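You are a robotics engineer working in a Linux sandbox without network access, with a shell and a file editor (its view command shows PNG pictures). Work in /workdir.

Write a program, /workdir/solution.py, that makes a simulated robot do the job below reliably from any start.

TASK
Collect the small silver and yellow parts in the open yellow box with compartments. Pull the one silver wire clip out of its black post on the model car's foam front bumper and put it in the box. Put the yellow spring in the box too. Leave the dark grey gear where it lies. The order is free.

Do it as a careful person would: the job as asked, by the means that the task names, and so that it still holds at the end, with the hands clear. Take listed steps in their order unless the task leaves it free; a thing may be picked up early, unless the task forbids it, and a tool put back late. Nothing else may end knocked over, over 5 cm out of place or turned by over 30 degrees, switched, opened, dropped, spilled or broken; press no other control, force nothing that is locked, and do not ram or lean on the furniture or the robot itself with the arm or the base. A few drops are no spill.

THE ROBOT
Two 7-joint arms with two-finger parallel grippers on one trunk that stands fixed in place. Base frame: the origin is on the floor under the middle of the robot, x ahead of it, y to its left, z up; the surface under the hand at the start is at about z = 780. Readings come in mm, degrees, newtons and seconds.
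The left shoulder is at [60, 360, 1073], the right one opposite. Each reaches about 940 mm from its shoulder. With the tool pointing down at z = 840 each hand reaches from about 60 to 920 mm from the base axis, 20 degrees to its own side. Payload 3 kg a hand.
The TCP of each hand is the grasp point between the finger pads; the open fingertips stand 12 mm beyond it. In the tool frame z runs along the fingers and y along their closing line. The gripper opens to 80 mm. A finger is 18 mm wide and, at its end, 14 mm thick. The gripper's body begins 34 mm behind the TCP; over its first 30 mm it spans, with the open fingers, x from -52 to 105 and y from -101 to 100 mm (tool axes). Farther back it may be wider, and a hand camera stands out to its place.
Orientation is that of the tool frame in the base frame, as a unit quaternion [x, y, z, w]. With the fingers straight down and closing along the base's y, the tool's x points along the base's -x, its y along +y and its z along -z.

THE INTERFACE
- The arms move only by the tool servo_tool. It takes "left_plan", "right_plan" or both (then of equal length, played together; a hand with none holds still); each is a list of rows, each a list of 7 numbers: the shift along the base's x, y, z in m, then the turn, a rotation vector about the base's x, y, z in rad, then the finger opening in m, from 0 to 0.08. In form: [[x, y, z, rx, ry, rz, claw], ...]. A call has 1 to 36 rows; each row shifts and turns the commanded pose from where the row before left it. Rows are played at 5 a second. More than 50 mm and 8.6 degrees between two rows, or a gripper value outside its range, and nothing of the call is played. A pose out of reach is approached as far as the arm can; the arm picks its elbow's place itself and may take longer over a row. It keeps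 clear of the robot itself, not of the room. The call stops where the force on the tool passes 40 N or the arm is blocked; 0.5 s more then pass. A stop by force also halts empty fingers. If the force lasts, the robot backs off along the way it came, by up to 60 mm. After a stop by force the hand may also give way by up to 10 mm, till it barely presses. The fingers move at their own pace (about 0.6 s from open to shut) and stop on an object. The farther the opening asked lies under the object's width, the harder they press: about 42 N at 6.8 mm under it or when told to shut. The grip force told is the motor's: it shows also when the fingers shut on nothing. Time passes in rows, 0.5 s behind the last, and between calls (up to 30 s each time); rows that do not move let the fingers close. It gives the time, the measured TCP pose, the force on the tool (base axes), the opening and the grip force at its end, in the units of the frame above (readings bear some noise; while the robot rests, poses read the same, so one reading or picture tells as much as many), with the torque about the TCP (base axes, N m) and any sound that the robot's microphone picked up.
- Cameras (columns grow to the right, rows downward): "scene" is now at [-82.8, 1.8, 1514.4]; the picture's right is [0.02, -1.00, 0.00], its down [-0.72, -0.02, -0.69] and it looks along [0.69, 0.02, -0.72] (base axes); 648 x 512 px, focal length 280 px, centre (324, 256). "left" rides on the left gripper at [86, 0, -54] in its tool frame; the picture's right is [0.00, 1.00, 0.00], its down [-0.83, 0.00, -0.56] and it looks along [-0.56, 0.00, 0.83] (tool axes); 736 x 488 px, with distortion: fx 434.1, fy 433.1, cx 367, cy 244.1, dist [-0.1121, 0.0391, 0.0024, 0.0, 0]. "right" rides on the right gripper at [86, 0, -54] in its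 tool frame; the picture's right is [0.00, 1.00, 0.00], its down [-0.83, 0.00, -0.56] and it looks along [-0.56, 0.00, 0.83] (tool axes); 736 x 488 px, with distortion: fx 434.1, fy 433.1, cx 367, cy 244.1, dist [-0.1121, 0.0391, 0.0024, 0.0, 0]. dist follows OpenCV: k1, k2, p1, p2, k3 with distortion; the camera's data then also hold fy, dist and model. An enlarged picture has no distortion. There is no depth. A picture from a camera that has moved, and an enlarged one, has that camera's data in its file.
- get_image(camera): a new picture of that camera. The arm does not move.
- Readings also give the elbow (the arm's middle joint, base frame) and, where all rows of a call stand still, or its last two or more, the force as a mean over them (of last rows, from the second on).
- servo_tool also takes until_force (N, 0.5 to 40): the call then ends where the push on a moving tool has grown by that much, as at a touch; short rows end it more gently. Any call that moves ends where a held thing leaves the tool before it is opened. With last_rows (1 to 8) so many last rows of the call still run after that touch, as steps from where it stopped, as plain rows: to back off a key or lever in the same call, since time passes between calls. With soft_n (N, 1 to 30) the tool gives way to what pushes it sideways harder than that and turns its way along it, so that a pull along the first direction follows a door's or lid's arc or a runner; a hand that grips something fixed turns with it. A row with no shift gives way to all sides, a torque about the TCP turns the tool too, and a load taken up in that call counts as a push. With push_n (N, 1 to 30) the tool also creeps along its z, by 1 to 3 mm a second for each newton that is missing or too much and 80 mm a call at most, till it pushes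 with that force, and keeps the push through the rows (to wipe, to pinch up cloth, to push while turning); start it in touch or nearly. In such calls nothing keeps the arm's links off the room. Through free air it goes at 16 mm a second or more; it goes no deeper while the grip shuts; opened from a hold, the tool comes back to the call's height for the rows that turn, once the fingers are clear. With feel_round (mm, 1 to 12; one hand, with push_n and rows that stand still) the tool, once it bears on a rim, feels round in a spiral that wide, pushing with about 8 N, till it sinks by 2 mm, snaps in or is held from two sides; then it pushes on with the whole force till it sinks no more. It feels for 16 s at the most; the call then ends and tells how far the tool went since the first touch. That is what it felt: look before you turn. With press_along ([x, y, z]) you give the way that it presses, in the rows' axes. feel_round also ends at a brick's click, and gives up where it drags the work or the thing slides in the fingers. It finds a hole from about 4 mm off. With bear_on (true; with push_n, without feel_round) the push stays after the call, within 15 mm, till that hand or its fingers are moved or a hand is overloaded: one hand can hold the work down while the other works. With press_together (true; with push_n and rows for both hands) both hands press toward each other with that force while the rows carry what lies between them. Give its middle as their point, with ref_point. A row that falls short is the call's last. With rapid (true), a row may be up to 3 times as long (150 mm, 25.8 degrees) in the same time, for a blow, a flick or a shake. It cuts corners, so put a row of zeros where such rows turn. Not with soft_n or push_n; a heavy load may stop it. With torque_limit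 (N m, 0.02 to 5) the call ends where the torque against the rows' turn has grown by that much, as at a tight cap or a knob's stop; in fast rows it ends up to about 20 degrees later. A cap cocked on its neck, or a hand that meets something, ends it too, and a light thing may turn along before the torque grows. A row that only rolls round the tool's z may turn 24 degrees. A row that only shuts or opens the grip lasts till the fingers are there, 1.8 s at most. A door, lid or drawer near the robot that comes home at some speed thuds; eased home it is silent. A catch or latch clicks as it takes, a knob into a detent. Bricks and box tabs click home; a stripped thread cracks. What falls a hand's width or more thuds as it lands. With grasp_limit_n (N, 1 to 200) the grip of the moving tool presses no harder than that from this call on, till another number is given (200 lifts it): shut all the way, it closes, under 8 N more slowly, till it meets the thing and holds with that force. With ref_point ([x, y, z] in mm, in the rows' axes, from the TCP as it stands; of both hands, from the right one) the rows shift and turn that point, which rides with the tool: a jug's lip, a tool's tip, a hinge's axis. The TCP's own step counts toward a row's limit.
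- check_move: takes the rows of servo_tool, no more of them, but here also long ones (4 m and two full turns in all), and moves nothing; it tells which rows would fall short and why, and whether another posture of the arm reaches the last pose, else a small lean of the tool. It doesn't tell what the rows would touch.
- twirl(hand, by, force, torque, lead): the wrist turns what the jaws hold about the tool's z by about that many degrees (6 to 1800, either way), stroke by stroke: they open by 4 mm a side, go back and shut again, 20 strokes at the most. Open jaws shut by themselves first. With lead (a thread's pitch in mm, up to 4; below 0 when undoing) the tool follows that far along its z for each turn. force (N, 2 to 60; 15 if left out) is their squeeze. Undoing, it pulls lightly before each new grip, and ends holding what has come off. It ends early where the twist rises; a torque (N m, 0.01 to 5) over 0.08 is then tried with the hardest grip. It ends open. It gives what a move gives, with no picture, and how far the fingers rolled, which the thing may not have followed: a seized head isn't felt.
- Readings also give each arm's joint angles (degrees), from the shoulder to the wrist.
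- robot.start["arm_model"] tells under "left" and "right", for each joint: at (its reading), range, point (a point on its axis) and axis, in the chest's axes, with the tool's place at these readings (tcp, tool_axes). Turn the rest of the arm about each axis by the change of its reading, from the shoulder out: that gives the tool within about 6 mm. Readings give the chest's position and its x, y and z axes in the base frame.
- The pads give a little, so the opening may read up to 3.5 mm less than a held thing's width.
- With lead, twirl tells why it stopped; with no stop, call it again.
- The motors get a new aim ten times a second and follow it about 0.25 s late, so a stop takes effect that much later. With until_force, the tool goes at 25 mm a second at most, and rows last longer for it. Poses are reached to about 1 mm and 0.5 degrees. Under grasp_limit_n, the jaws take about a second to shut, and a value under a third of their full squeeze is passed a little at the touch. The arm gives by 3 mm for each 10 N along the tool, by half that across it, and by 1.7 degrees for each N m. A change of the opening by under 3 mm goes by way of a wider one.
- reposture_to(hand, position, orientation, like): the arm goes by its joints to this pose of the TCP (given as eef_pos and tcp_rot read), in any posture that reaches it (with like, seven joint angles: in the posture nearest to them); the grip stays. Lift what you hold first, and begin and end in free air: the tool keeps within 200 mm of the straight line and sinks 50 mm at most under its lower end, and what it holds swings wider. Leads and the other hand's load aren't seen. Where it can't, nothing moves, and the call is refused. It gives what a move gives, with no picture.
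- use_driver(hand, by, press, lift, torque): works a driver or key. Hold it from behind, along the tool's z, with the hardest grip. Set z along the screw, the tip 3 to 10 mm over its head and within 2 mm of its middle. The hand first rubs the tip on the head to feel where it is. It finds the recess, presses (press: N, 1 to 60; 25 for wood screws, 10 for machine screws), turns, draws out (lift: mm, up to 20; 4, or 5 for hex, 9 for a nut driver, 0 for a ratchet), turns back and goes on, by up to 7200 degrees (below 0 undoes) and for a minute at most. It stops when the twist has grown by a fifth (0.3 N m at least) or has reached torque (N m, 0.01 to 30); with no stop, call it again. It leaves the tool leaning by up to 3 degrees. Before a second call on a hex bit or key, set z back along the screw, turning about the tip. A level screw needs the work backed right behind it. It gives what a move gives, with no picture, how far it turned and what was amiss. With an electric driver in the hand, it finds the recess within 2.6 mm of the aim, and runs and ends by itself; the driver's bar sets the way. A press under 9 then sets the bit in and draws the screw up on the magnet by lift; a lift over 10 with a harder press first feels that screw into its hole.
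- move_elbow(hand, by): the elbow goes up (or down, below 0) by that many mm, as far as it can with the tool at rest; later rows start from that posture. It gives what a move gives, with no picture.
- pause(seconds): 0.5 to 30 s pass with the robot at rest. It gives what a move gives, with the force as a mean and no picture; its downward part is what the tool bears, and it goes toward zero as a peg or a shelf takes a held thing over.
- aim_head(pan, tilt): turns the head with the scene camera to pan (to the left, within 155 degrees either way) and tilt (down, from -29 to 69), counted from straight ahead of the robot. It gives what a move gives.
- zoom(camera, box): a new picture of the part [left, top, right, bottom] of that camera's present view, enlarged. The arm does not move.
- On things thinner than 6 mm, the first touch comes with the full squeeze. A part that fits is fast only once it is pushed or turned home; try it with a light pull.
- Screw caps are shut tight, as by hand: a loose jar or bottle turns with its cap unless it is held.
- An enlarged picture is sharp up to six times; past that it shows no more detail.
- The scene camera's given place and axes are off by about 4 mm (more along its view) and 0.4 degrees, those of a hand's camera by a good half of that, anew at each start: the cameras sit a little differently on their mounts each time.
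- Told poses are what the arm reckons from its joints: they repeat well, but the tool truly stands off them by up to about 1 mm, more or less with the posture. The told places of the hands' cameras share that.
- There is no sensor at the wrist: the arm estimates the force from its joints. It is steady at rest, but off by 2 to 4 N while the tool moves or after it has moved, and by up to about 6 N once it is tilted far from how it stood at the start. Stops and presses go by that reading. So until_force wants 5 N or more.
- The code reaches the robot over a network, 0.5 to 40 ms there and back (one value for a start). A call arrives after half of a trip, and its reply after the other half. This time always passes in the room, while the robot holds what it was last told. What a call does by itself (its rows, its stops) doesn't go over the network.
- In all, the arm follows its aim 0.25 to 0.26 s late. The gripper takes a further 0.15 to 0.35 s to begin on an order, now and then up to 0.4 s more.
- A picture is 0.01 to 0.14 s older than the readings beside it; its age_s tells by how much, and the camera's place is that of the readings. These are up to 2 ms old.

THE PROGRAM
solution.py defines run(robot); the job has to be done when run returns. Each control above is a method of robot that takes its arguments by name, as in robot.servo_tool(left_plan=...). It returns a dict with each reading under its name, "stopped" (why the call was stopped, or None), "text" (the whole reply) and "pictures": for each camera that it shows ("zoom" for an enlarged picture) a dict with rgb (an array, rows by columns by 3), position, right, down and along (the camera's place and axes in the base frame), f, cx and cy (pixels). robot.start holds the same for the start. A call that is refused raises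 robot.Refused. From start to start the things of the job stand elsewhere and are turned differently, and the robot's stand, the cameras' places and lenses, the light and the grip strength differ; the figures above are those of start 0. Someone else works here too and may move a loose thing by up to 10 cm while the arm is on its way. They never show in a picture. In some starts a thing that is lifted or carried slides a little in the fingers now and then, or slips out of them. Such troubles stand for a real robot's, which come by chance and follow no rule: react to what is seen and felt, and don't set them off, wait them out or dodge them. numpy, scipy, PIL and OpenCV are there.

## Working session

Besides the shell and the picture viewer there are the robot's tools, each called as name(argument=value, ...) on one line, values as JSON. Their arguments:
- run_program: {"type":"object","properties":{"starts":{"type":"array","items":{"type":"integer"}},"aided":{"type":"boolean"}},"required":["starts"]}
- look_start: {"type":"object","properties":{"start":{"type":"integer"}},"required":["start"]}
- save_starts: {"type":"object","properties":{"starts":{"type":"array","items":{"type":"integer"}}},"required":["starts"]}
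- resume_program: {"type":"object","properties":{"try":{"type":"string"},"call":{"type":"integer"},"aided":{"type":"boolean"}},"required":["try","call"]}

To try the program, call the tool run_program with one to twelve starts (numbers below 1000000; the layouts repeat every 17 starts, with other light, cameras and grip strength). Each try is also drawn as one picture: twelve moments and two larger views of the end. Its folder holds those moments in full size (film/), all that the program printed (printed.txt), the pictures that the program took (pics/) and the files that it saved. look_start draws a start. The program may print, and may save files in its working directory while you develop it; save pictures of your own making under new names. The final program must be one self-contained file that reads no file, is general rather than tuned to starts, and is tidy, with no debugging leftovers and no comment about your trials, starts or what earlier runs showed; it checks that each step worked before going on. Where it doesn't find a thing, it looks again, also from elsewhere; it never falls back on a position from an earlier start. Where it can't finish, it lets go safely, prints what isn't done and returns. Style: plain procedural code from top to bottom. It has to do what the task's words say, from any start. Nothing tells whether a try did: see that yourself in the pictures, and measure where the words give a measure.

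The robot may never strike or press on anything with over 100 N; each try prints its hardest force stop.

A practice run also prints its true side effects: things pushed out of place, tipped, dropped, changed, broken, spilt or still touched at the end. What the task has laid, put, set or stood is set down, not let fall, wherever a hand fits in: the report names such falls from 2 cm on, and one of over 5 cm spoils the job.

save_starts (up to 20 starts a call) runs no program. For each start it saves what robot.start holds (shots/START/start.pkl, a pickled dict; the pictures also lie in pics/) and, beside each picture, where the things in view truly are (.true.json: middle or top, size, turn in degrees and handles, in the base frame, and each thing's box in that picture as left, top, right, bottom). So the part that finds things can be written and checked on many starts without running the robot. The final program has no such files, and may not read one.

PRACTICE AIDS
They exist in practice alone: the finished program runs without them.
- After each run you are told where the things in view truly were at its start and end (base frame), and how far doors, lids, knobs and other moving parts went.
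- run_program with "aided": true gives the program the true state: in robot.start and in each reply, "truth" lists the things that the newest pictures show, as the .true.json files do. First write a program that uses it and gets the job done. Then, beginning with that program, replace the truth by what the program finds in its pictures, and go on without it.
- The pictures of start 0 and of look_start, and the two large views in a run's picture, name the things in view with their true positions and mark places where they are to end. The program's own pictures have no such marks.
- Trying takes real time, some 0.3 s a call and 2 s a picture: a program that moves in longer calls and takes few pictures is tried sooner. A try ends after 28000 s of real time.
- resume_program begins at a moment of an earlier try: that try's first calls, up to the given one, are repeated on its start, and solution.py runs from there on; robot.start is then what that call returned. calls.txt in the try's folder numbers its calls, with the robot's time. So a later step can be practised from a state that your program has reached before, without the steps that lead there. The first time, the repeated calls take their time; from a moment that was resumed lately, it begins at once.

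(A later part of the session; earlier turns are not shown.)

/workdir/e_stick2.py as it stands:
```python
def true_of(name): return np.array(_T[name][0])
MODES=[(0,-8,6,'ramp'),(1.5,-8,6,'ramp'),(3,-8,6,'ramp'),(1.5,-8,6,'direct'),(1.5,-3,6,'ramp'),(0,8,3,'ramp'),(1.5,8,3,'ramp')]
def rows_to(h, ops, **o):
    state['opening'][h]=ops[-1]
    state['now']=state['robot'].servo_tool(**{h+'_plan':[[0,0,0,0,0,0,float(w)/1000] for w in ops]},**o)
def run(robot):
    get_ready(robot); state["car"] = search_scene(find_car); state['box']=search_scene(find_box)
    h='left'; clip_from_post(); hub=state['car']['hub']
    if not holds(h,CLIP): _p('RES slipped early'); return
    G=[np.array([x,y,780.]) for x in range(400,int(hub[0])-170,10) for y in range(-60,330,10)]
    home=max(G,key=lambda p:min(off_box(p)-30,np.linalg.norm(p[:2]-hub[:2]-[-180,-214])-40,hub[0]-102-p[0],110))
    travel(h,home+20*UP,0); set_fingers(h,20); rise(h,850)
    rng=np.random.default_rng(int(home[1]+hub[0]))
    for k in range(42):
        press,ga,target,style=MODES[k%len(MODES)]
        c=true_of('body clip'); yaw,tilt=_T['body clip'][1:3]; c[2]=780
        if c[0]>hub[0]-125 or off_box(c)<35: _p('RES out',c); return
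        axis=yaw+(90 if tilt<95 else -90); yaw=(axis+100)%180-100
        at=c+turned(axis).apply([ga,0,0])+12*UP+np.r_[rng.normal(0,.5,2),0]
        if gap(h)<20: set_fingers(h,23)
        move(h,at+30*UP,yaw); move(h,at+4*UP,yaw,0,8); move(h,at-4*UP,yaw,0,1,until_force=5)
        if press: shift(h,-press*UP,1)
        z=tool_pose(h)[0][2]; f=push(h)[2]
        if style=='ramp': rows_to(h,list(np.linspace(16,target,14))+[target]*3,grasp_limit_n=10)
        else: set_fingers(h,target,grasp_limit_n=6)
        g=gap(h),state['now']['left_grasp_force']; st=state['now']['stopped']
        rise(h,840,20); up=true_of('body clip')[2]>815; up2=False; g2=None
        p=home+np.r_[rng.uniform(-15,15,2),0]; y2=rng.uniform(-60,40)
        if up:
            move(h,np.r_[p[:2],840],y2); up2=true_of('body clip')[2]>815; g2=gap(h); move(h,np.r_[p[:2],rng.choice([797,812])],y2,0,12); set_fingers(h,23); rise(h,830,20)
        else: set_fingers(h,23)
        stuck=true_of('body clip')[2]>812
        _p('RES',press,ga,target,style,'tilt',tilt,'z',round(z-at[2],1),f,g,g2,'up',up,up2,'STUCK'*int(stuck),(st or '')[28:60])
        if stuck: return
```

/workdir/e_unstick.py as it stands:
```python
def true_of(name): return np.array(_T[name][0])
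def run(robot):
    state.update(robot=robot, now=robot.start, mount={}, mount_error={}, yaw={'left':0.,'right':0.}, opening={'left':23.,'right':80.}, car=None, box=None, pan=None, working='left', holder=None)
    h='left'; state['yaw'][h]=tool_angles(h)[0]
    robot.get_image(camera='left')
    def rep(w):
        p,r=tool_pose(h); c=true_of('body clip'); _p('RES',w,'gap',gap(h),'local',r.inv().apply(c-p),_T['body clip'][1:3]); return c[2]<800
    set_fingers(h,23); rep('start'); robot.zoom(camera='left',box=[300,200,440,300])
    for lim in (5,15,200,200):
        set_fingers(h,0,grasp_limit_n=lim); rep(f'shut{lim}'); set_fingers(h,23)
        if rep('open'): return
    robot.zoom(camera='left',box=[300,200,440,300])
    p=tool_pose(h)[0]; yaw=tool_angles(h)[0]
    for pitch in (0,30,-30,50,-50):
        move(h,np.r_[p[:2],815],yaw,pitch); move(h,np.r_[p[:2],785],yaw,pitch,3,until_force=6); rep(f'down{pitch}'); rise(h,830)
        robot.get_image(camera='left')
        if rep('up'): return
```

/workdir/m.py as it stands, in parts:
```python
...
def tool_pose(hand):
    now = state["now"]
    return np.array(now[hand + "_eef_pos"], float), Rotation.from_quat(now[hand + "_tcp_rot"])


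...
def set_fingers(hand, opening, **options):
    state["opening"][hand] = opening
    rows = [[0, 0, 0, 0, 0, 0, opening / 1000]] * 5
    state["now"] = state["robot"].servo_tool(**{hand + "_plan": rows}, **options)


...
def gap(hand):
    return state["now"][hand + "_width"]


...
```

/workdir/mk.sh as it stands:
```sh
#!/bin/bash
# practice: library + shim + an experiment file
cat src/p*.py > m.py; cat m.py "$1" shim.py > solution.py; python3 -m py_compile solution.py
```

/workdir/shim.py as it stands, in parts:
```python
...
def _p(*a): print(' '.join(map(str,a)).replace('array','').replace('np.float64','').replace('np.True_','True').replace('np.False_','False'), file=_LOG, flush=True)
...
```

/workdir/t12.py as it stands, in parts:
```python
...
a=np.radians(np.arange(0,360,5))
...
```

View /workdir/v/a.png

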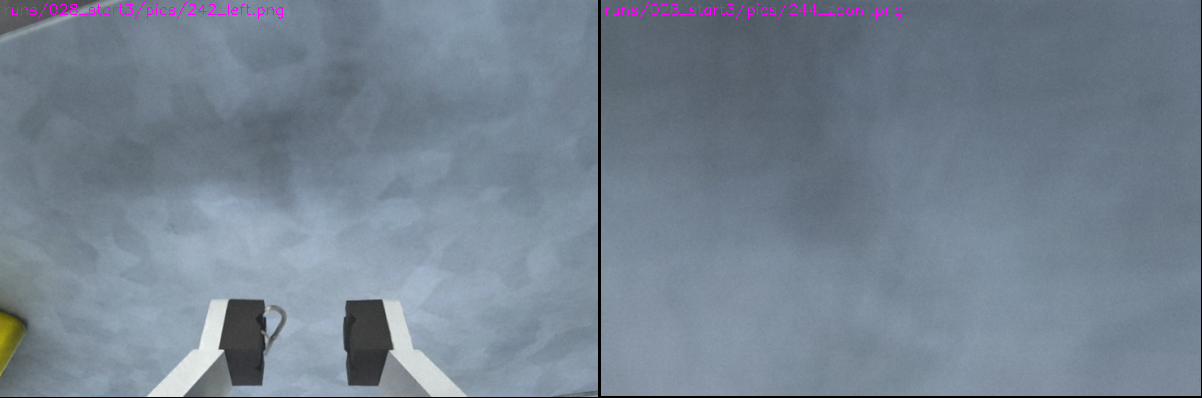

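```bash
cd /workdir && sed -i "s/for lim in (5,15,200,200):/for lim in (15,15,15,200,200,200):/; s/robot.zoom(camera='left',box=\[300,200,440,300\])/robot.zoom(camera='left',box=[260,340,480,488])/" e_unstick.py && ./mk.sh e_unstick.py; for s in 3 4 5; do echo $s; grep -n 'CASE\|RES' runs/023_start$s/log.txt | grep -n ' 99[0-9]\.\| 917\.\| 862\.' | cut -c1-120; done; grep -B4 -m1 'CASE laid.* 99[0-9]\.' runs/023_start4/log.txt | cut -c1-150; grep -B4 -m1 'CASE laid.* 99[0-9]\.' runs/023_start5/log.txt | cut -c1-150;  grep -B6 -m1 'RES.*862\.' runs/023_start3/log.txt | cut -c1-150
```

```text
3
2:69:RES [-1.1  1.5] 0.95 left ((180, -48), 23, 'lead', 'gap', 1.6, 'dz', (1.4)) False [-50.5 162.5 862. ] (-84.0, 84)
3:191:RES [ -89.6 -372.3] 0.58 left None False [-229.5  123.5  917. ] (153.0, 39)
4:228:RES [ 62.2 -23.7] 0.74 left None False [-314.5   90.5  917. ] (165.0, 38)
4
6:145:CASE laid [ 34.5 169.2 996. ] (-123.0, 88) offcar 47
10:271:CASE laid [ 70.5 180.2 999. ] (-85.0, 88) offcar 48
5
17:423:CASE laid [ 38.8 127.2 991. ] (148.0, 67) offcar 5
  check left hand would fall short: row 4 (row 4: the arm is stretched; short by 32.0 mm and 14.0 degrees; no clear posture reaches the last pose from
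  check left hand would fall short: row 3 (row 3: the arm is stretched; short by 4.0 mm and 2.0 degrees; no clear posture reaches the last pose from h
#146 t179.5 l n9 [740.6, 261.7, 1003.5] F [1.4, 0.8, -0.7] w 20.4 0.1 q7 7.1   {'body clip': ([735.0, 273.0, 997.0], -123.0, 89, [990.0, 1003.0])}
  look left 148
CASE laid [ 34.5 169.2 996. ] (-123.0, 88) offcar 47
  check left hand would fall short: row 3 (row 3: the arm is stretched; short by 17.0 mm and 4.0 degrees; no clear posture reaches the last pose from 
#433 t565.5 l n1 [659.3, 256.7, 874.8] F [1.1, 0.7, -0.5] w 19.8 0.0 q7 -23.2   {'body clip': ([660.0, 245.0, 867.0], 93.0, 82, [859.0, 875.0])}
#434 t567.8 l n8 [734.8, 190.1, 1001.4] F [0.6, 1.3, 0.3] w 19.8 0.0 q7 8.1   {'body clip': ([740.0, 181.0, 991.0], 148.0, 67, [979.0, 1003.0])}
  look left 436
CASE laid [ 38.8 127.2 991. ] (148.0, 67) offcar 5
#66 t96.1 l n5 [754.9, 169.2, 798.4] F [-1.4, 0.4, 3.0] w 1.6 18.5 q7 -168.2   {'body clip': ([761.0, 164.0, 790.0], -154.0, 105, [780.0, 800.0])}
#67 t96.9 l n1 [753.9, 168.7, 801.2] F [-2.0, -2.2, -1.8] w 2.0 18.9 q7 -167.6   {'body clip': ([760.0, 164.0, 792.0], -143.0, 99, [783.0, 800.0])}
#68 t100.6 l n16 [698.3, 226.5, 801.3] F [-0.1, -1.2, -0.3] w 2.0 10.3 q7 -171.3   {'body clip': ([703.0, 222.0, 789.0], -79.0, 84, [781.0, 797.0])}
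#69 t101.3 l n1 [698.2, 226.2, 799.3] F [-2.2, -0.1, 0.4] w 2.0 11.1 q7 -172.5   {'body clip': ([703.0, 222.0, 787.0], -81.0, 84, [779.0, 795.0])}
#70 t103.2 l n5 [698.2, 226.0, 799.3] F [-2.4, -0.7, -1.4] w 20.3 0.1 q7 -172.5   {'body clip': ([698.0, 215.0, 787.0], -85.0, 84, [779.0, 795.0])}
#71 t105.4 l n8 [698.1, 226.5, 874.4] F [-1.7, -0.3, -2.0] w 20.3 0.1 q7 -162.3   {'body clip': ([698.0, 216.0, 862.0], -84.0, 84, [855.0, 870.0])}
RES [-1.1  1.5] 0.95 left ((180, -48), 23, 'lead', 'gap', 1.6, 'dz', (1.4)) False [-50.5 162.5 862. ] (-84.0, 84)
```

resume_program(try="026_start18", call=257, aided=true)

```text
start 18: the program ran to its end; ended at 509 s after 5 calls; force stops 0; side effects: none; picture: runs/029_start18/film.png
truly, at the start (base frame, mm): front left body pad middle [840.0, 87.0, 922.0], turned to -0.0 degrees (shut -12.0, open 12.0); body clip middle [836.0, 87.0, 912.0], turned -90.0 degrees; parts tray middle [479.0, 201.0, 795.0], turned 88.0 degrees; shock spring middle [570.0, -210.0, 802.0], turned -90.0 degrees; rear left wheel nut middle [750.0, -326.0, 880.0], turned -90.0 degrees; rear left wheel hub middle [761.0, -326.0, 880.0], turned to 0.0 degrees (shut 0.0, open 360.0); rear left wheel middle [772.0, -326.0, 880.0], turned -90.0 degrees; rear left tyre warmer middle [771.0, -326.0, 879.0], turned -90.0 degrees; pinion gear middle [510.0, -310.0, 787.0], turned -90.0 degrees; black battery plug middle [838.0, -154.0, 888.0], turned -90.0 degrees; left battery strap middle [853.0, -215.0, 881.0], turned to -0.0 degrees (shut 0.0, open 100.0); motor fan rotor middle [829.0, -100.0, 876.0], turned to 0.0 degrees (shut 0.0, open 360.0); front left wheel nut middle [750.0, 4.0, 880.0], turned -90.0 degrees;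 battery pack middle [853.0, -220.0, 867.0], turned -90.0 degrees; front left wheel hub middle [762.0, 4.0, 880.0], turned to -0.0 degrees (shut 0.0, open 360.0); socket screw middle [507.0, 172.0, 786.0], turned 154.0 degrees
truly, at the end (base frame, mm): body clip middle [482.0, 92.0, 784.0], turned -52.0 degrees; parts tray middle [471.0, 213.0, 795.0], turned 89.0 degrees; shock spring middle [570.0, -210.0, 802.0], turned -90.0 degrees; leaf crumb middle [721.0, 100.0, 784.0], turned -112.0 degrees; front left wheel middle [772.0, 4.0, 880.0], turned -90.0 degrees; front left tyre warmer middle [772.0, 4.0, 879.0], turned -90.0 degrees; dusting brush middle [780.0, 290.0, 791.0], turned -4.0 degrees; motor fan rotor middle [829.0, -100.0, 876.0], turned to -0.0 degrees (shut 0.0, open 360.0); front left warmer lead middle [891.0, -69.0, 787.0]; model race car middle [896.0, -147.0, 949.0], turned -90.0 degrees; sponge middle [760.0, 410.0, 796.0]; pit mat middle [851.0, -170.0, 781.0], turned -90.0 degrees; black battery lead middle [886.0, -131.0, 923.0]; car stand middle [892.0, -166.0, 818.0], turned -90.0 degrees; left battery strap middle [853.0, -215.0, 881.0], turned to -0.0 degrees (shut 0.0, open 100.0); battery pack middle [853.0, -220.0, 867.0], turned -90.0 degrees
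truly, parts that move: front left body pad turns from -12 (shut) to 12 (open) degrees: -0 at the start, -0 to 2.6 on the way, 2.6 at the end; rear left wheel hub turns from 0 (shut) to 360 (open) degrees: 0 at the start, 0 to 0 on the way, 0 at the end; left battery strap turns from 0 (shut) to 100 (open) degrees: -0 at the start, -0 to -0 on the way, -0 at the end; motor fan rotor turns from 0 (shut) to 360 (open) degrees: 0 at the start, 0 to 0 on the way, -0 at the end; front left wheel hub turns from 0 (shut) to 360 (open) degrees: -0 at the start, -0 to -0 on the way, -0 at the end; front left steering knuckle turns from -18 (shut) to 18 (open) degrees: 0 at the start, 0 to 0 on the way, 0 at the end; car power button slides from 0 (shut) to 2 (open) mm: -0 at the start, -0 to -0 on the way, -0 at the end
```

```bash
cd /workdir; cut -c1-200 runs/029_start18/log.txt; tail -3 runs/026_start18/calls.txt | cut -c1-150; grep -n '' runs/023_start3/calls.txt | sed -n 69,73p | cut -c1-120;  grep -n '' runs/023_start4/calls.txt | sed -n 145,149p | cut -c1-120
```

```text
#2 t504.5 l n5 [602.5, 96.5, 839.8] F [-0.3, 0.0, -0.8] w 23.2 0.0 q7 -26.0   
RES start gap 23.2 local [  53.1 -107.6   57. ] (-52.0, 112)
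#4 t507.3 l n5 [602.5, 96.5, 839.8] F [-0.9, -0.5, -0.7] w 0.0 2.5 q7 -26.0   
RES shut15 gap 0.0 local [  53.1 -107.6   57. ] (-52.0, 112)
#5 t509.2 l n5 [602.5, 96.5, 839.8] F [-0.5, -0.3, -0.2] w 23.0 0.0 q7 -26.0   
RES open gap 23.0 local [  53.1 -107.6   57. ] (-52.0, 112)
END {'front left body pad': ([840.0, 87.0, 922.0], None, None, None), 'body clip': ([482.0, 92.0, 784.0], -52.0, 112, [775.0, 793.0]), 'parts tray': ([471.0, 213.0, 795.0], 89.0, 0, [780.0, 811.0]), '
255 491.8 s servo_tool
256 493.5 s servo_tool
257 494.8 s servo_tool
69:69 101.3 s servo_tool
70:70 103.2 s servo_tool
71:71 105.4 s servo_tool
72:72 105.4 s check_move
73:73 105.4 s check_move
145:145 177.2 s check_move
146:146 179.5 s servo_tool
147:147 180.6 s pause
148:148 180.6 s zoom
149:149 180.7 s check_move
```

resume_program(try="023_start3", call=71, aided=true)

```text
start 3: the program ran to its end; ended at 159 s after 35 calls; force stops 1, the hardest at 50 N; side effects: clip is still touched; picture: runs/030_start3/film.png
truly, at the start (base frame, mm): front left body pad middle [840.0, 137.0, 922.0], turned to -0.0 degrees (shut -12.0, open 12.0); body clip middle [836.0, 137.0, 912.0], turned -90.0 degrees; parts tray middle [416.0, -99.0, 795.0], turned -144.0 degrees; shock spring middle [570.0, -160.0, 802.0], turned -90.0 degrees; rear left body pad middle [800.0, -334.0, 955.0], turned to -0.0 degrees (shut -12.0, open 12.0); rear left wheel nut middle [750.0, -276.0, 880.0], turned -90.0 degrees; rear left wheel hub middle [762.0, -276.0, 880.0], turned to 0.0 degrees (shut 0.0, open 360.0); rear left wheel middle [772.0, -276.0, 880.0], turned -90.0 degrees; rear left tyre warmer middle [772.0, -276.0, 879.0], turned -90.0 degrees; pinion gear middle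 [510.0, -260.0, 787.0], turned -90.0 degrees; front left wheel nut middle [750.0, 54.0, 880.0], turned -90.0 degrees; front left wheel hub middle [762.0, 54.0, 880.0], turned to -0.0 degrees (shut 0.0, open 360.0); front left wheel middle [772.0, 54.0, 880.0], turned -90.0 degrees; front left tyre warmer middle [772.0, 54.0, 879.0], turned -90.0 degrees; dry grass stalk middle [697.0, -347.0, 784.0], turned -112.0 degrees; front left steering knuckle middle [782.0, 54.0, 882.0], turned to 0.0 degrees (shut -18.0, open 18.0)
truly, at the end (base frame, mm): body clip middle [697.0, 216.0, 821.0], turned -113.0 degrees; parts tray middle [416.0, -99.0, 795.0], turned -144.0 degrees; shock spring middle [570.0, -160.0, 802.0], turned -90.0 degrees; leaf crumb middle [721.0, 149.0, 784.0], turned -112.0 degrees; leaf crumb middle [784.0, 193.0, 784.0], turned -112.0 degrees; plastic shaving middle [826.0, 171.0, 784.0], turned -140.0 degrees; dusting brush middle [780.0, 340.0, 791.0], turned -4.0 degrees; front left tyre warmer middle [779.0, 63.0, 878.0], turned -84.0 degrees; front left wheel middle [781.0, 63.0, 880.0], turned -84.0 degrees; motor fan rotor middle [838.0, -40.0, 876.0], turned to 0.2 degrees (shut 0.0, open 360.0); front left warmer lead middle [892.0, -18.0, 790.0]; model race car middle [905.0, -87.0, 949.0], turned -90.0 degrees; black battery plug middle [847.0, -93.0, 888.0], turned -90.0 degrees; battery pack middle [870.0, 539.0, 791.0], turned -90.0 degrees; black battery lead middle [895.0, -71.0, 923.0]; front right tyre warmer middle [1038.0, 63.0, 879.0], turned -90.0 degrees
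truly, parts that move: front left body pad turns from -12 (shut) to 12 (open) degrees: -0 at the start, -0 to 3.1 on the way, 3.1 at the end; rear left body pad turns from -12 (shut) to 12 (open) degrees: -0 at the start, -0 to -0 on the way, -0 at the end; rear left wheel hub turns from 0 (shut) to 360 (open) degrees: 0 at the start, 0 to 0 on the way, 0 at the end; front left wheel hub turns from 0 (shut) to 360 (open) degrees: -0 at the start, -3.4 to 0.9 on the way, -3.4 at the end; front left steering knuckle turns from -18 (shut) to 18 (open) degrees: 0 at the start, 0 to 7.3 on the way, 6.6 at the end; left battery strap turns from 0 (shut) to 100 (open) degrees: -0 at the start, -0 to -0 on the way, -0 at the end; motor fan rotor turns from 0 (shut) to 360 (open) degrees: 0 at the start, 0 to 0.2 on the way, 0.2 at the end; middle body pad turns from -4 (shut) to 44 (open) degrees: -0 at the start, -0 to -0 on the way, -0 at the end
```

```bash
cd /workdir; grep RES runs/030_start3/log.txt | cut -c1-200
```

```text
RES start gap 23.0 local [-4.6 10.6 12.6] (-84.0, 84)
RES shut15 gap 0.4 local [-5.5 -0.2 13. ] (-71.0, 81)
RES open gap 22.6 local [-5.4 10.6 13.4] (-78.0, 82)
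RES shut15 gap 0.4 local [-5.7 -0.8 14.3] (-62.0, 80)
RES open gap 23.4 local [-5.3 10.6 13.4] (-71.0, 82)
RES shut15 gap 0.8 local [-5.3 -0.  14.8] (-59.0, 80)
RES open gap 22.6 local [-5.4 10.6 13.4] (-68.0, 81)
RES shut200 gap 0.4 local [-5.7 -0.8 14.3] (-54.0, 79)
RES open gap 23.4 local [-6.  10.6 14. ] (-65.0, 81)
RES shut200 gap 0.4 local [-5.8 -0.7 14.4] (-51.0, 79)
RES open gap 23.4 local [-6.2 10.6 14. ] (-61.0, 80)
RES shut200 gap 0.8 local [-5.7 -0.8 14.3] (-48.0, 79)
RES open gap 22.6 local [-6.1 10.7 14.1] (-58.0, 80)
RES down0 gap 22.6 local [-6.2 10.8 14.7] (-40.0, 39)
RES up gap 22.6 local [-6.3 10.9 14.3] (-41.0, 38)
RES down30 gap 22.6 local [-5.9 10.5 15.2] (-38.0, 23)
RES up gap 22.6 local [-6.5 10.3 15. ] (-38.0, 23)
RES down-30 gap 22.6 local [-5.4  7.  11.6] (-71.0, 78)
RES up gap 22.6 local [-4.9  7.4 11.3] (-72.0, 78)
RES down50 gap 22.6 local [-2.7  9.2 11.7] (-67.0, 32)
RES up gap 22.6 local [-2.1  9.2 12.5] (-68.0, 32)
RES down-50 gap 22.6 local [-1.   8.6 10.3] (-112.0, 106)
RES up gap 22.6 local [-1.5  7.2 11. ] (-113.0, 101)
```

```bash
cd /workdir && python3 - <<'E'
s=open('e_stick2.py').read()
s=s.replace("MODES=[(0,-8,6,'ramp'),(1.5,-8,6,'ramp'),(3,-8,6,'ramp'),(1.5,-8,6,'direct'),(1.5,-3,6,'ramp'),(0,8,3,'ramp'),(1.5,8,3,'ramp')]",
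"MODES=[(0,-8,6,'ramp'),(0,-8,6.5,'slow'),(0,-8,6,'steps'),(0,-3,6.5,'slow'),(-0.7,-8,6.5,'slow'),(0,-8,6.5,'direct')]")
s=s.replace("        else: set_fingers(h,target,grasp_limit_n=6)",
"""        elif style=='slow': rows_to(h,[15]*3+list(np.linspace(14,target,30))+[target]*3,grasp_limit_n=10)
        elif style=='steps': rows_to(h,list(np.repeat([15.3,12.2,9.1,6.0],4)),grasp_limit_n=10)
        else: set_fingers(h,target,grasp_limit_n=3)""").replace('range(42)','range(54)')
open('e_stick.py','w').write(s)
E
./mk.sh e_stick.py
```

```text
(no output)
```

run_program(starts=[3,5,9], aided=true)

```text
start 3: the program ran to its end; ended at 136 s after 70 calls; force stops 1, the hardest at 40 N; side effects: clip is still touched; picture: runs/031_start3/film.png
truly, at the start (base frame, mm): front left body pad middle [840.0, 137.0, 922.0], turned to -0.0 degrees (shut -12.0, open 12.0); body clip middle [836.0, 137.0, 912.0], turned -90.0 degrees; parts tray middle [416.0, -99.0, 795.0], turned -144.0 degrees; shock spring middle [570.0, -160.0, 802.0], turned -90.0 degrees; rear left body pad middle [800.0, -334.0, 955.0], turned to -0.0 degrees (shut -12.0, open 12.0); rear left wheel nut middle [750.0, -276.0, 880.0], turned -90.0 degrees; rear left wheel hub middle [762.0, -276.0, 880.0], turned to 0.0 degrees (shut 0.0, open 360.0); rear left wheel middle [772.0, -276.0, 880.0], turned -90.0 degrees; rear left tyre warmer middle [772.0, -276.0, 879.0], turned -90.0 degrees; pinion gear middle [510.0, -260.0, 787.0], turned -90.0 degrees; front left wheel nut middle [750.0, 54.0, 880.0], turned -90.0 degrees; front left wheel hub middle [762.0, 54.0, 880.0], turned to -0.0 degrees (shut 0.0, open 360.0); front left wheel middle [772.0, 54.0,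 880.0], turned -90.0 degrees; front left tyre warmer middle [772.0, 54.0, 879.0], turned -90.0 degrees; dry grass stalk middle [697.0, -347.0, 784.0], turned -112.0 degrees; front left steering knuckle middle [782.0, 54.0, 882.0], turned to 0.0 degrees (shut -18.0, open 18.0)
truly, at the end (base frame, mm): front left body pad middle [840.0, 137.0, 922.0], turned to 1.1 degrees (shut -12.0, open 12.0); body clip middle [413.0, 110.0, 820.0], turned 9.0 degrees; parts tray middle [416.0, -99.0, 795.0], turned -144.0 degrees; shock spring middle [570.0, -160.0, 802.0], turned -90.0 degrees; front left wheel nut middle [750.0, 54.0, 880.0], turned -90.0 degrees; front left wheel hub middle [762.0, 54.0, 880.0], turned to -0.0 degrees (shut 0.0, open 360.0); front left wheel middle [772.0, 54.0, 880.0], turned -90.0 degrees; front left tyre warmer middle [771.0, 54.0, 879.0], turned -90.0 degrees; front left steering knuckle middle [782.0, 54.0, 882.0], turned to 0.0 degrees (shut -18.0, open 18.0); pinion gear middle [510.0, -260.0, 787.0], turned -90.0 degrees; plastic shaving middle [826.0, 171.0, 784.0], turned -140.0 degrees; dusting brush middle [780.0, 340.0, 791.0], turned -4.0 degrees; hex driver middle [747.0, -584.0, 792.0], turned 4.0 degrees; hex driver middle [750.0, -552.0, 792.0], turned 1.0 degrees; hex driver middle [753.0, -520.0, 792.0], turned -2.0 degrees
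truly, parts that move: front left body pad turns from -12 (shut) to 12 (open) degrees: -0 at the start, -0 to 1.1 on the way, 1.1 at the end; rear left body pad turns from -12 (shut) to 12 (open) degrees: -0 at the start, -0 to -0 on the way, -0 at the end; rear left wheel hub turns from 0 (shut) to 360 (open) degrees: 0 at the start, 0 to 0 on the way, 0 at the end; front left wheel hub turns from 0 (shut) to 360 (open) degrees: -0 at the start, -0 to -0 on the way, -0 at the end; front left steering knuckle turns from -18 (shut) to 18 (open) degrees: 0 at the start, 0 to 0 on the way, 0 at the end; left battery strap turns from 0 (shut) to 100 (open) degrees: -0 at the start, -0 to -0 on the way, -0 at the end; motor fan rotor turns from 0 (shut) to 360 (open) degrees: 0 at the start, 0 to 0 on the way, 0 at the end; middle body pad turns from -4 (shut) to 44 (open) degrees: -0 at the start, -0 to -0 on the way, -0 at the end

start 5: the program ran to its end; ended at 157 s after 75 calls; force stops 0; side effects: clip is still touched; picture: runs/031_start5/film.png
truly, at the start (base frame, mm): front left body pad middle [790.0, 137.0, 922.0], turned to -0.0 degrees (shut -12.0, open 12.0); body clip middle [786.0, 137.0, 912.0], turned -90.0 degrees; parts tray middle [342.0, -80.0, 795.0], turned -154.0 degrees; shock spring middle [520.0, -160.0, 802.0], turned -90.0 degrees; rear left wheel nut middle [700.0, -276.0, 880.0], turned -90.0 degrees; rear left wheel hub middle [711.0, -276.0, 880.0], turned to 0.0 degrees (shut 0.0, open 360.0); rear left wheel middle [722.0, -276.0, 880.0], turned -90.0 degrees; rear left tyre warmer middle [721.0, -276.0, 879.0], turned -90.0 degrees; black battery plug middle [788.0, -104.0, 888.0], turned -90.0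 degrees; left battery strap middle [803.0, -165.0, 881.0], turned to -0.0 degrees (shut 0.0, open 100.0); battery pack middle [803.0, -170.0, 867.0], turned -90.0 degrees; motor fan rotor middle [779.0, -50.0, 876.0], turned to 0.0 degrees (shut 0.0, open 360.0); black battery lead middle [836.0, -81.0, 923.0]; leaf crumb middle [715.0, -246.0, 784.0], turned -112.0 degrees; pinion gear middle [460.0, -260.0, 787.0], turned -90.0 degrees; leaf crumb middle [721.0, -287.0, 784.0], turned -112.0 degrees
truly, at the end (base frame, mm): front left body pad middle [790.0, 137.0, 922.0], turned to 0.3 degrees (shut -12.0, open 12.0); body clip middle [392.0, 158.0, 830.0], turned 36.0 degrees; parts tray middle [342.0, -80.0, 795.0], turned -154.0 degrees; shock spring middle [520.0, -160.0, 802.0], turned -90.0 degrees; front left wheel nut middle [700.0, 54.0, 880.0], turned -90.0 degrees; front left wheel hub middle [712.0, 54.0, 880.0], turned to -0.0 degrees (shut 0.0, open 360.0); front left wheel middle [722.0, 54.0, 880.0], turned -90.0 degrees; front left tyre warmer middle [722.0, 54.0, 879.0], turned -90.0 degrees; front left steering knuckle middle [732.0, 54.0, 882.0], turned to 0.0 degrees (shut -18.0, open 18.0); dusting brush middle [730.0, 340.0, 791.0], turned -4.0 degrees; hex driver middle [697.0, -584.0, 792.0], turned 4.0 degrees; hex driver middle [700.0, -552.0, 792.0], turned 1.0 degrees; hex driver middle [703.0, -520.0, 792.0], turned -2.0 degrees; wheel wrench middle [660.0, -660.0, 793.0], turned -6.0 degrees; pinion gear middle [460.0, -260.0, 787.0], turned -90.0 degrees; motor fan rotor middle [779.0, -50.0, 876.0], turned to 0.0 degrees (shut 0.0, open 360.0)
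truly, parts that move: front left body pad turns from -12 (shut) to 12 (open) degrees: -0 at the start, -0 to 0.3 on the way, 0.3 at the end; rear left wheel hub turns from 0 (shut) to 360 (open) degrees: 0 at the start, 0 to 0 on the way, 0 at the end; left battery strap turns from 0 (shut) to 100 (open) degrees: -0 at the start, -0 to -0 on the way, -0 at the end; motor fan rotor turns from 0 (shut) to 360 (open) degrees: 0 at the start, 0 to 0 on the way, 0 at the end; front left wheel hub turns from 0 (shut) to 360 (open) degrees: -0 at the start, -0 to -0 on the way, -0 at the end; front left steering knuckle turns from -18 (shut) to 18 (open) degrees: 0 at the start, 0 to 0 on the way, 0 at the end; front right body pad turns from -12 (shut) to 12 (open) degrees: -0 at the start, -0 to -0 on the way, -0 at the end; car power button slides from 0 (shut) to 2 (open) mm: -0 at the start, -0 to -0 on the way, -0 at the end

start 9: the program ran to its end; ended at 865 s after 362 calls; force stops 1, the hardest at 40 N; side effects: clip is still touched; picture: runs/031_start9/film.png
truly, at the start (base frame, mm): front left body pad middle [740.0, 187.0, 922.0], turned to -0.0 degrees (shut -12.0, open 12.0); body clip middle [736.0, 187.0, 912.0], turned -90.0 degrees; parts tray middle [389.0, 305.0, 795.0], turned -29.0 degrees; shock spring middle [470.0, -110.0, 802.0], turned -90.0 degrees; socket screw middle [405.0, 284.0, 786.0], turned 132.0 degrees; socket screw middle [457.0, 324.0, 786.0], turned -24.0 degrees; socket screw middle [434.0, 271.0, 786.0], turned -14.0 degrees; socket screw middle [409.0, 355.0, 786.0], turned 153.0 degrees; pinion gear middle [410.0, -210.0, 787.0], turned -90.0 degrees; front left wheel nut middle [650.0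, 104.0, 880.0], turned -90.0 degrees; front left wheel hub middle [662.0, 104.0, 880.0], turned to -0.0 degrees (shut 0.0, open 360.0); rear left wheel nut middle [650.0, -226.0, 880.0], turned -90.0 degrees; front left wheel middle [672.0, 104.0, 880.0], turned -90.0 degrees; front left tyre warmer middle [672.0, 104.0, 879.0], turned -90.0 degrees; front left steering knuckle middle [682.0, 104.0, 882.0], turned to 0.0 degrees (shut -18.0, open 18.0); rear left wheel middle [672.0, -226.0, 880.0], turned -90.0 degrees
truly, at the end (base frame, mm): front left body pad middle [740.0, 187.0, 922.0], turned to 0.3 degrees (shut -12.0, open 12.0); body clip middle [407.0, 35.0, 821.0], turned 78.0 degrees; parts tray middle [389.0, 305.0, 795.0], turned -29.0 degrees; shock spring middle [470.0, -110.0, 802.0], turned -90.0 degrees; pinion gear middle [410.0, -210.0, 787.0], turned -90.0 degrees; socket screw middle [434.0, 271.0, 786.0], turned -14.0 degrees; socket screw middle [405.0, 284.0, 786.0], turned 132.0 degrees; front left wheel nut middle [650.0, 104.0, 880.0], turned -90.0 degrees; front left wheel hub middle [662.0, 104.0, 880.0], turned to -0.0 degrees (shut 0.0, open 360.0); front left wheel middle [672.0, 104.0, 880.0], turned -90.0 degrees; front left tyre warmer middle [671.0, 104.0, 879.0], turned -90.0 degrees; front left steering knuckle middle [682.0, 104.0, 882.0], turned to 0.0 degrees (shut -18.0, open 18.0); socket screw middle [457.0, 324.0, 786.0], turned -24.0 degrees; socket screw middle [409.0, 355.0, 786.0], turned 153.0 degrees; motor fan rotor middle [729.0, 0.0, 876.0], turned to 0.0 degrees (shut 0.0, open 360.0); black battery plug middle [738.0, -54.0, 888.0], turned -90.0 degrees
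truly, parts that move: front left body pad turns from -12 (shut) to 12 (open) degrees: -0 at the start, -0 to 0.3 on the way, 0.3 at the end; front left wheel hub turns from 0 (shut) to 360 (open) degrees: -0 at the start, -0 to -0 on the way, -0 at the end; front left steering knuckle turns from -18 (shut) to 18 (open) degrees: 0 at the start, 0 to 0 on the way, 0 at the end; rear left body pad turns from -12 (shut) to 12 (open) degrees: -0 at the start, -0 to -0 on the way, -0 at the end; motor fan rotor turns from 0 (shut) to 360 (open) degrees: 0 at the start, 0 to 0 on the way, 0 at the end; middle body pad turns from -4 (shut) to 44 (open) degrees: -0 at the start, -0 to -0 on the way, -0 at the end; car power button slides from 0 (shut) to 2 (open) mm: -0 at the start, -0 to -0 on the way, -0 at the end; front right body pad turns from -12 (shut) to 12 (open) degrees: -0 at the start, -0 to -0 on the way, -0 at the end
```

```bash
cd /workdir; cat > st.py <<'E'
import sys,glob,re,collections
D=collections.defaultdict(list)
for f in glob.glob(sys.argv[1]+'*/log.txt'):
    for l in open(f):
        w=l.split()
        if w and w[0]=='RES':
            if len(w)<12: print(f,l.strip()); continue
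            D[tuple(w[1:5])].append((w[6][:1], 'Y' if 'up True True' in l else 'y' if 'up True' in l else '-', 'S'*('STUCK' in l)+'F'*('force' in l)))
for k,v in sorted(D.items()):
    print(k, sum(a[1]=='Y' for a in v),'/',len(v), '| 81:', ''.join(a[1]+a[2] for a in v if a[0]!='1'), '| 112:', ''.join(a[1]+a[2] for a in v if a[0]=='1'))
E
python3 st.py runs/031
```

```text
('-0.7', '-8', '6.5', 'slow') 2 / 10 | 81: - | 112: ------Y-YS
('0', '-3', '6.5', 'slow') 0 / 10 | 81:  | 112: ----------F
('0', '-8', '6', 'ramp') 4 / 10 | 81: ----Y | 112: -Y-YY
('0', '-8', '6', 'steps') 4 / 10 | 81:  | 112: -Y-Y--YY--
('0', '-8', '6.5', 'direct') 3 / 9 | 81:  | 112: --Y----YSYS
('0', '-8', '6.5', 'slow') 2 / 10 | 81: -- | 112: -----Y-Y
```

```bash
cd /workdir && grep -h 'STUCK' runs/031*/log.txt; python3 - <<'E'
s=open('e_stick2.py').read()
s=s.replace("MODES=[(0,-8,6,'ramp'),(1.5,-8,6,'ramp'),(3,-8,6,'ramp'),(1.5,-8,6,'direct'),(1.5,-3,6,'ramp'),(0,8,3,'ramp'),(1.5,8,3,'ramp')]",
"MODES=[(0,8,0,'direct'),(0,8,0,'ramp'),(0,12,0,'direct'),(0,12,0,'ramp')]")
s=s.replace("""        if style=='ramp': rows_to(h,list(np.linspace(16,target,14))+[target]*3,grasp_limit_n=10)
        else: set_fingers(h,target,grasp_limit_n=6)""",
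"""        if style=='ramp': rows_to(h,list(np.linspace(14,0,16))+[0]*4,grasp_limit_n=10)
        else: set_fingers(h,target,grasp_limit_n=10)""").replace('range(42)','range(40)')
s=s.replace("        if stuck: return","""        if stuck:
            for n in range(14):
                set_fingers(h,0,grasp_limit_n=200); gg=gap(h); set_fingers(h,23); p,r=tool_pose(h); c=true_of('body clip')
                _p('UNS',n,gg,r.inv().apply(c-p))
                if c[2]<800: break
            else: return""")
open('e_stick.py','w').write(s)
E
./mk.sh e_stick.py
```

```text
RES -0.7 -8 6.5 slow tilt 112 z 1.6 -0.7 (5.9, 0.2) 5.9 up True True STUCK 
RES 0 -8 6.5 direct tilt 112 z 0.4 -0.1 (5.6, 0.0) 5.6 up True True STUCK 
RES 0 -8 6.5 direct tilt 112 z 0.1 -2.1 (5.8, 0.5) 5.6 up True True STUCK 
```

run_program(starts=[3,5,9], aided=true)

```text
start 3: the program ran to its end; ended at 478 s after 256 calls; force stops 2, the hardest at 40 N; side effects: clip is still touched; picture: runs/032_start3/film.png
truly, at the start (base frame, mm): front left body pad middle [840.0, 137.0, 922.0], turned to -0.0 degrees (shut -12.0, open 12.0); body clip middle [836.0, 137.0, 912.0], turned -90.0 degrees; parts tray middle [416.0, -99.0, 795.0], turned -144.0 degrees; shock spring middle [570.0, -160.0, 802.0], turned -90.0 degrees; rear left body pad middle [800.0, -334.0, 955.0], turned to -0.0 degrees (shut -12.0, open 12.0); rear left wheel nut middle [750.0, -276.0, 880.0], turned -90.0 degrees; rear left wheel hub middle [762.0, -276.0, 880.0], turned to 0.0 degrees (shut 0.0, open 360.0); rear left wheel middle [772.0, -276.0, 880.0], turned -90.0 degrees; rear left tyre warmer middle [772.0, -276.0, 879.0], turned -90.0 degrees; pinion gear middle [510.0, -260.0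, 787.0], turned -90.0 degrees; front left wheel nut middle [750.0, 54.0, 880.0], turned -90.0 degrees; front left wheel hub middle [762.0, 54.0, 880.0], turned to -0.0 degrees (shut 0.0, open 360.0); front left wheel middle [772.0, 54.0, 880.0], turned -90.0 degrees; front left tyre warmer middle [772.0, 54.0, 879.0], turned -90.0 degrees; dry grass stalk middle [697.0, -347.0, 784.0], turned -112.0 degrees; front left steering knuckle middle [782.0, 54.0, 882.0], turned to 0.0 degrees (shut -18.0, open 18.0)
truly, at the end (base frame, mm): front left body pad middle [840.0, 137.0, 922.0], turned to 2.3 degrees (shut -12.0, open 12.0); body clip middle [394.0, 125.0, 822.0], turned 86.0 degrees; parts tray middle [416.0, -99.0, 795.0], turned -144.0 degrees; shock spring middle [570.0, -160.0, 802.0], turned -90.0 degrees; front left wheel nut middle [750.0, 54.0, 880.0], turned -90.0 degrees; front left wheel hub middle [762.0, 54.0, 880.0], turned to -0.0 degrees (shut 0.0, open 360.0); front left wheel middle [772.0, 54.0, 880.0], turned -90.0 degrees; front left tyre warmer middle [771.0, 54.0, 879.0], turned -90.0 degrees; front left steering knuckle middle [782.0, 54.0, 882.0], turned to 0.0 degrees (shut -18.0, open 18.0); pinion gear middle [510.0, -260.0, 787.0], turned -90.0 degrees; plastic shaving middle [826.0, 171.0, 784.0], turned -140.0 degrees; hex driver middle [747.0, -584.0, 792.0], turned 4.0 degrees; hex driver middle [750.0, -552.0, 792.0], turned 1.0 degrees; dusting brush middle [780.0, 340.0, 791.0], turned -4.0 degrees; hex driver middle [753.0, -520.0, 792.0], turned -2.0 degrees
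truly, parts that move: front left body pad turns from -12 (shut) to 12 (open) degrees: -0 at the start, -0 to 2.3 on the way, 2.3 at the end; rear left body pad turns from -12 (shut) to 12 (open) degrees: -0 at the start, -0 to -0 on the way, -0 at the end; rear left wheel hub turns from 0 (shut) to 360 (open) degrees: 0 at the start, 0 to 0 on the way, 0 at the end; front left wheel hub turns from 0 (shut) to 360 (open) degrees: -0 at the start, -0 to -0 on the way, -0 at the end; front left steering knuckle turns from -18 (shut) to 18 (open) degrees: 0 at the start, 0 to 0 on the way, 0 at the end; left battery strap turns from 0 (shut) to 100 (open) degrees: -0 at the start, -0 to -0 on the way, -0 at the end; motor fan rotor turns from 0 (shut) to 360 (open) degrees: 0 at the start, 0 to 0 on the way, -0 at the end; middle body pad turns from -4 (shut) to 44 (open) degrees: -0 at the start, -0 to -0 on the way, -0 at the end

start 5: the program ran to its end; ended at 241 s after 141 calls; force stops 3, the hardest at 40 N; side effects: clip is still touched; picture: runs/032_start5/film.png
truly, at the start (base frame, mm): front left body pad middle [790.0, 137.0, 922.0], turned to -0.0 degrees (shut -12.0, open 12.0); body clip middle [786.0, 137.0, 912.0], turned -90.0 degrees; parts tray middle [342.0, -80.0, 795.0], turned -154.0 degrees; shock spring middle [520.0, -160.0, 802.0], turned -90.0 degrees; rear left wheel nut middle [700.0, -276.0, 880.0], turned -90.0 degrees; rear left wheel hub middle [711.0, -276.0, 880.0], turned to 0.0 degrees (shut 0.0, open 360.0); rear left wheel middle [722.0, -276.0, 880.0], turned -90.0 degrees; rear left tyre warmer middle [721.0, -276.0, 879.0], turned -90.0 degrees; black battery plug middle [788.0, -104.0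, 888.0], turned -90.0 degrees; left battery strap middle [803.0, -165.0, 881.0], turned to -0.0 degrees (shut 0.0, open 100.0); battery pack middle [803.0, -170.0, 867.0], turned -90.0 degrees; motor fan rotor middle [779.0, -50.0, 876.0], turned to 0.0 degrees (shut 0.0, open 360.0); black battery lead middle [836.0, -81.0, 923.0]; leaf crumb middle [715.0, -246.0, 784.0], turned -112.0 degrees; pinion gear middle [460.0, -260.0, 787.0], turned -90.0 degrees; leaf crumb middle [721.0, -287.0, 784.0], turned -112.0 degrees
truly, at the end (base frame, mm): front left body pad middle [790.0, 137.0, 922.0], turned to 1.8 degrees (shut -12.0, open 12.0); body clip middle [403.0, 141.0, 823.0], turned 118.0 degrees; parts tray middle [342.0, -80.0, 795.0], turned -154.0 degrees; shock spring middle [520.0, -160.0, 802.0], turned -90.0 degrees; front left wheel nut middle [700.0, 54.0, 880.0], turned -90.0 degrees; front left wheel hub middle [712.0, 54.0, 880.0], turned to -0.0 degrees (shut 0.0, open 360.0); front left wheel middle [722.0, 54.0, 880.0], turned -90.0 degrees; front left tyre warmer middle [722.0, 54.0, 879.0], turned -90.0 degrees; front left steering knuckle middle [732.0, 54.0, 882.0], turned to 0.0 degrees (shut -18.0, open 18.0); dusting brush middle [730.0, 340.0, 791.0], turned -4.0 degrees; hex driver middle [697.0, -584.0, 792.0], turned 4.0 degrees; hex driver middle [700.0, -552.0, 792.0], turned 1.0 degrees; hex driver middle [703.0, -520.0, 792.0], turned -2.0 degrees; wheel wrench middle [660.0, -660.0, 793.0], turned -6.0 degrees; pinion gear middle [460.0, -260.0, 787.0], turned -90.0 degrees; sponge middle [710.0, 460.0, 796.0]
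truly, parts that move: front left body pad turns from -12 (shut) to 12 (open) degrees: -0 at the start, -0 to 1.8 on the way, 1.8 at the end; rear left wheel hub turns from 0 (shut) to 360 (open) degrees: 0 at the start, 0 to 0 on the way, 0 at the end; left battery strap turns from 0 (shut) to 100 (open) degrees: -0 at the start, -0 to -0 on the way, -0 at the end; motor fan rotor turns from 0 (shut) to 360 (open) degrees: 0 at the start, 0 to 0 on the way, 0 at the end; front left wheel hub turns from 0 (shut) to 360 (open) degrees: -0 at the start, -0 to -0 on the way, -0 at the end; front left steering knuckle turns from -18 (shut) to 18 (open) degrees: 0 at the start, 0 to 0 on the way, 0 at the end; front right body pad turns from -12 (shut) to 12 (open) degrees: -0 at the start, -0 to -0 on the way, -0 at the end; car power button slides from 0 (shut) to 2 (open) mm: -0 at the start, -0 to -0 on the way, -0 at the end

start 9: the program ran to its end; ended at 482 s after 259 calls; force stops 0; side effects: clip is still touched; picture: runs/032_start9/film.png
truly, at the start (base frame, mm): front left body pad middle [740.0, 187.0, 922.0], turned to -0.0 degrees (shut -12.0, open 12.0); body clip middle [736.0, 187.0, 912.0], turned -90.0 degrees; parts tray middle [389.0, 305.0, 795.0], turned -29.0 degrees; shock spring middle [470.0, -110.0, 802.0], turned -90.0 degrees; socket screw middle [405.0, 284.0, 786.0], turned 132.0 degrees; socket screw middle [457.0, 324.0, 786.0], turned -24.0 degrees; socket screw middle [434.0, 271.0, 786.0], turned -14.0 degrees; socket screw middle [409.0, 355.0, 786.0], turned 153.0 degrees; pinion gear middle [410.0, -210.0, 787.0], turned -90.0 degrees; front left wheel nut middle [650.0, 104.0, 880.0], turned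 -90.0 degrees; front left wheel hub middle [662.0, 104.0, 880.0], turned to -0.0 degrees (shut 0.0, open 360.0); rear left wheel nut middle [650.0, -226.0, 880.0], turned -90.0 degrees; front left wheel middle [672.0, 104.0, 880.0], turned -90.0 degrees; front left tyre warmer middle [672.0, 104.0, 879.0], turned -90.0 degrees; front left steering knuckle middle [682.0, 104.0, 882.0], turned to 0.0 degrees (shut -18.0, open 18.0); rear left wheel middle [672.0, -226.0, 880.0], turned -90.0 degrees
truly, at the end (base frame, mm): front left body pad middle [740.0, 187.0, 922.0], turned to 4.5 degrees (shut -12.0, open 12.0); body clip middle [410.0, 44.0, 823.0], turned -78.0 degrees; parts tray middle [389.0, 305.0, 795.0], turned -29.0 degrees; shock spring middle [470.0, -110.0, 802.0], turned -90.0 degrees; pinion gear middle [410.0, -210.0, 787.0], turned -90.0 degrees; socket screw middle [434.0, 271.0, 786.0], turned -14.0 degrees; socket screw middle [405.0, 284.0, 786.0], turned 132.0 degrees; front left wheel nut middle [650.0, 104.0, 880.0], turned -90.0 degrees; front left wheel hub middle [662.0, 104.0, 880.0], turned to -0.0 degrees (shut 0.0, open 360.0); front left wheel middle [672.0, 104.0, 880.0], turned -90.0 degrees; front left tyre warmer middle [672.0, 104.0, 879.0], turned -90.0 degrees; front left steering knuckle middle [682.0, 104.0, 882.0], turned to 0.0 degrees (shut -18.0, open 18.0); socket screw middle [457.0, 324.0, 786.0], turned -24.0 degrees; motor fan rotor middle [729.0, 0.0, 876.0], turned to 0.0 degrees (shut 0.0, open 360.0); socket screw middle [409.0, 355.0, 786.0], turned 153.0 degrees; black battery plug middle [739.0, -54.0, 888.0], turned -90.0 degrees
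truly, parts that move: front left body pad turns from -12 (shut) to 12 (open) degrees: -0 at the start, -0 to 4.5 on the way, 4.5 at the end; front left wheel hub turns from 0 (shut) to 360 (open) degrees: -0 at the start, -0 to -0 on the way, -0 at the end; front left steering knuckle turns from -18 (shut) to 18 (open) degrees: 0 at the start, 0 to 0 on the way, 0 at the end; rear left body pad turns from -12 (shut) to 12 (open) degrees: -0 at the start, -0 to -0 on the way, -0 at the end; motor fan rotor turns from 0 (shut) to 360 (open) degrees: 0 at the start, 0 to 0 on the way, 0 at the end; middle body pad turns from -4 (shut) to 44 (open) degrees: -0 at the start, -0 to -0 on the way, -0 at the end; car power button slides from 0 (shut) to 2 (open) mm: -0 at the start, -0 to -0 on the way, -0 at the end; front right body pad turns from -12 (shut) to 12 (open) degrees: -0 at the start, -0 to -0 on the way, -0 at the end
```

```bash
cd /workdir; python3 st.py runs/032; grep -h 'UNS\|STUCK' runs/032*/log.txt; grep -h RES runs/032*/log.txt | grep 'up True' | sed 's/.*(\([0-9.]*\), .*/\1/' | sort -n | tr '\n' ' '; echo; grep -h RES runs/032*/log.txt | grep 'up False' | sed 's/.*(\([0-9.]*\), .*/\1/' | sort -n | tr '\n' ' '
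```

```text
('0', '12', '0', 'direct') 11 / 12 | 81: YYYYYy | 112: YYYYYY
('0', '12', '0', 'ramp') 11 / 12 | 81: YYY-Y | 112: YYYYYYY
('0', '8', '0', 'direct') 15 / 15 | 81: YYYYYYY | 112: YYYYYSYYY
('0', '8', '0', 'ramp') 14 / 14 | 81: YYYYY | 112: YYYSYYYYYYS
RES 0 8 0 ramp tilt 112 z 0.2 -0.3 (3.9, 11.5) 3.9 up True True STUCK 
UNS 0 0.0 [ -8.  -11.4   7.3]
UNS 1 0.0 [ -7.6 -12.8   7.3]
UNS 2 0.4 [ -7.6 -12.8   7.3]
UNS 3 0.4 [ -7.6 -12.8   7.3]
UNS 4 0.4 [ -7.6 -12.8   8.3]
UNS 5 0.4 [ -7.6 -12.8   8.3]
UNS 6 0.4 [ -7.6 -12.8   8.3]
UNS 7 0.4 [ -7.1 -11.9   8.3]
UNS 8 0.4 [ -7.1 -11.9   8.3]
UNS 9 0.4 [ -7.1 -11.9   8.3]
UNS 10 0.4 [ -7.1 -11.9   8.3]
UNS 11 0.4 [ -7.6 -12.8   8.3]
UNS 12 0.4 [ -7.1 -11.9   8.3]
UNS 13 0.4 [ -7.1 -11.9   8.3]
RES 0 8 0 direct tilt 112 z 0.5 -1.2 (0.6, 12.6) 0.6 up True True STUCK 
UNS 0 0.0 [ 8.4 -9.5  7.5]
UNS 1 0.0 [  8.8 -10.4   7.5]
UNS 2 0.0 [  8.8 -10.4   7.5]
UNS 3 0.0 [  8.8 -10.4   7.5]
UNS 4 0.0 [  8.8 -10.4   7.5]
UNS 5 0.0 [  8.8 -10.4   7.5]
UNS 6 0.0 [  9.2 -11.3   6.5]
UNS 7 0.0 [  9.6 -16.7   6.5]
UNS 8 0.0 [  9.6 -16.7   6.5]
UNS 9 0.0 [  9.6 -16.7   6.5]
UNS 10 0.0 [  9.6 -16.7   6.5]
UNS 11 0.0 [  9.6 -16.7   6.5]
UNS 12 0.0 [  9.6 -16.7   6.5]
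UNS 13 0.0 [  9.6 -16.7   6.5]
RES 0 8 0 ramp tilt 112 z 0.0 -1.1 (0.4, 23.0) 0.4 up True True STUCK ): the held thing left the tool;
UNS 0 0.4 [-8.  10.7  7. ]
UNS 1 0.4 [-8.  10.7  7. ]
UNS 2 0.4 [-8.  10.7  7. ]
UNS 3 0.4 [-8.4 11.6  7.1]
UNS 4 0.4 [-8.4 11.6  7.1]
UNS 5 0.4 [-8.4 11.6  7.1]
UNS 6 0.4 [-8.  10.7  7. ]
UNS 7 0.4 [-8.4 11.6  7.1]
UNS 8 0.4 [-8.4 11.6  7.1]
UNS 9 0.4 [-8.4 11.6  7.1]
UNS 10 0.4 [-8.4 11.6  7.1]
UNS 11 0.4 [-8.4 11.6  7.1]
UNS 12 0.4 [-8.4 11.6  7.1]
UNS 13 0.4 [-8.4 11.6  7.1]
0.0 0.0 0.0 0.2 0.2 0.2 0.2 0.2 0.2 0.2 0.2 0.4 0.4 0.4 0.4 0.4 0.4 0.4 0.4 0.4 0.4 0.4 0.4 0.4 0.4 0.6 0.6 0.6 0.6 0.6 0.6 0.6 0.6 0.8 0.8 0.8 0.8 0.8 0.8 0.8 0.8 0.8 0.8 0.8 0.8 0.8 0.8 0.8 0.8 0.8 1.2 3.9 
1.2 
```

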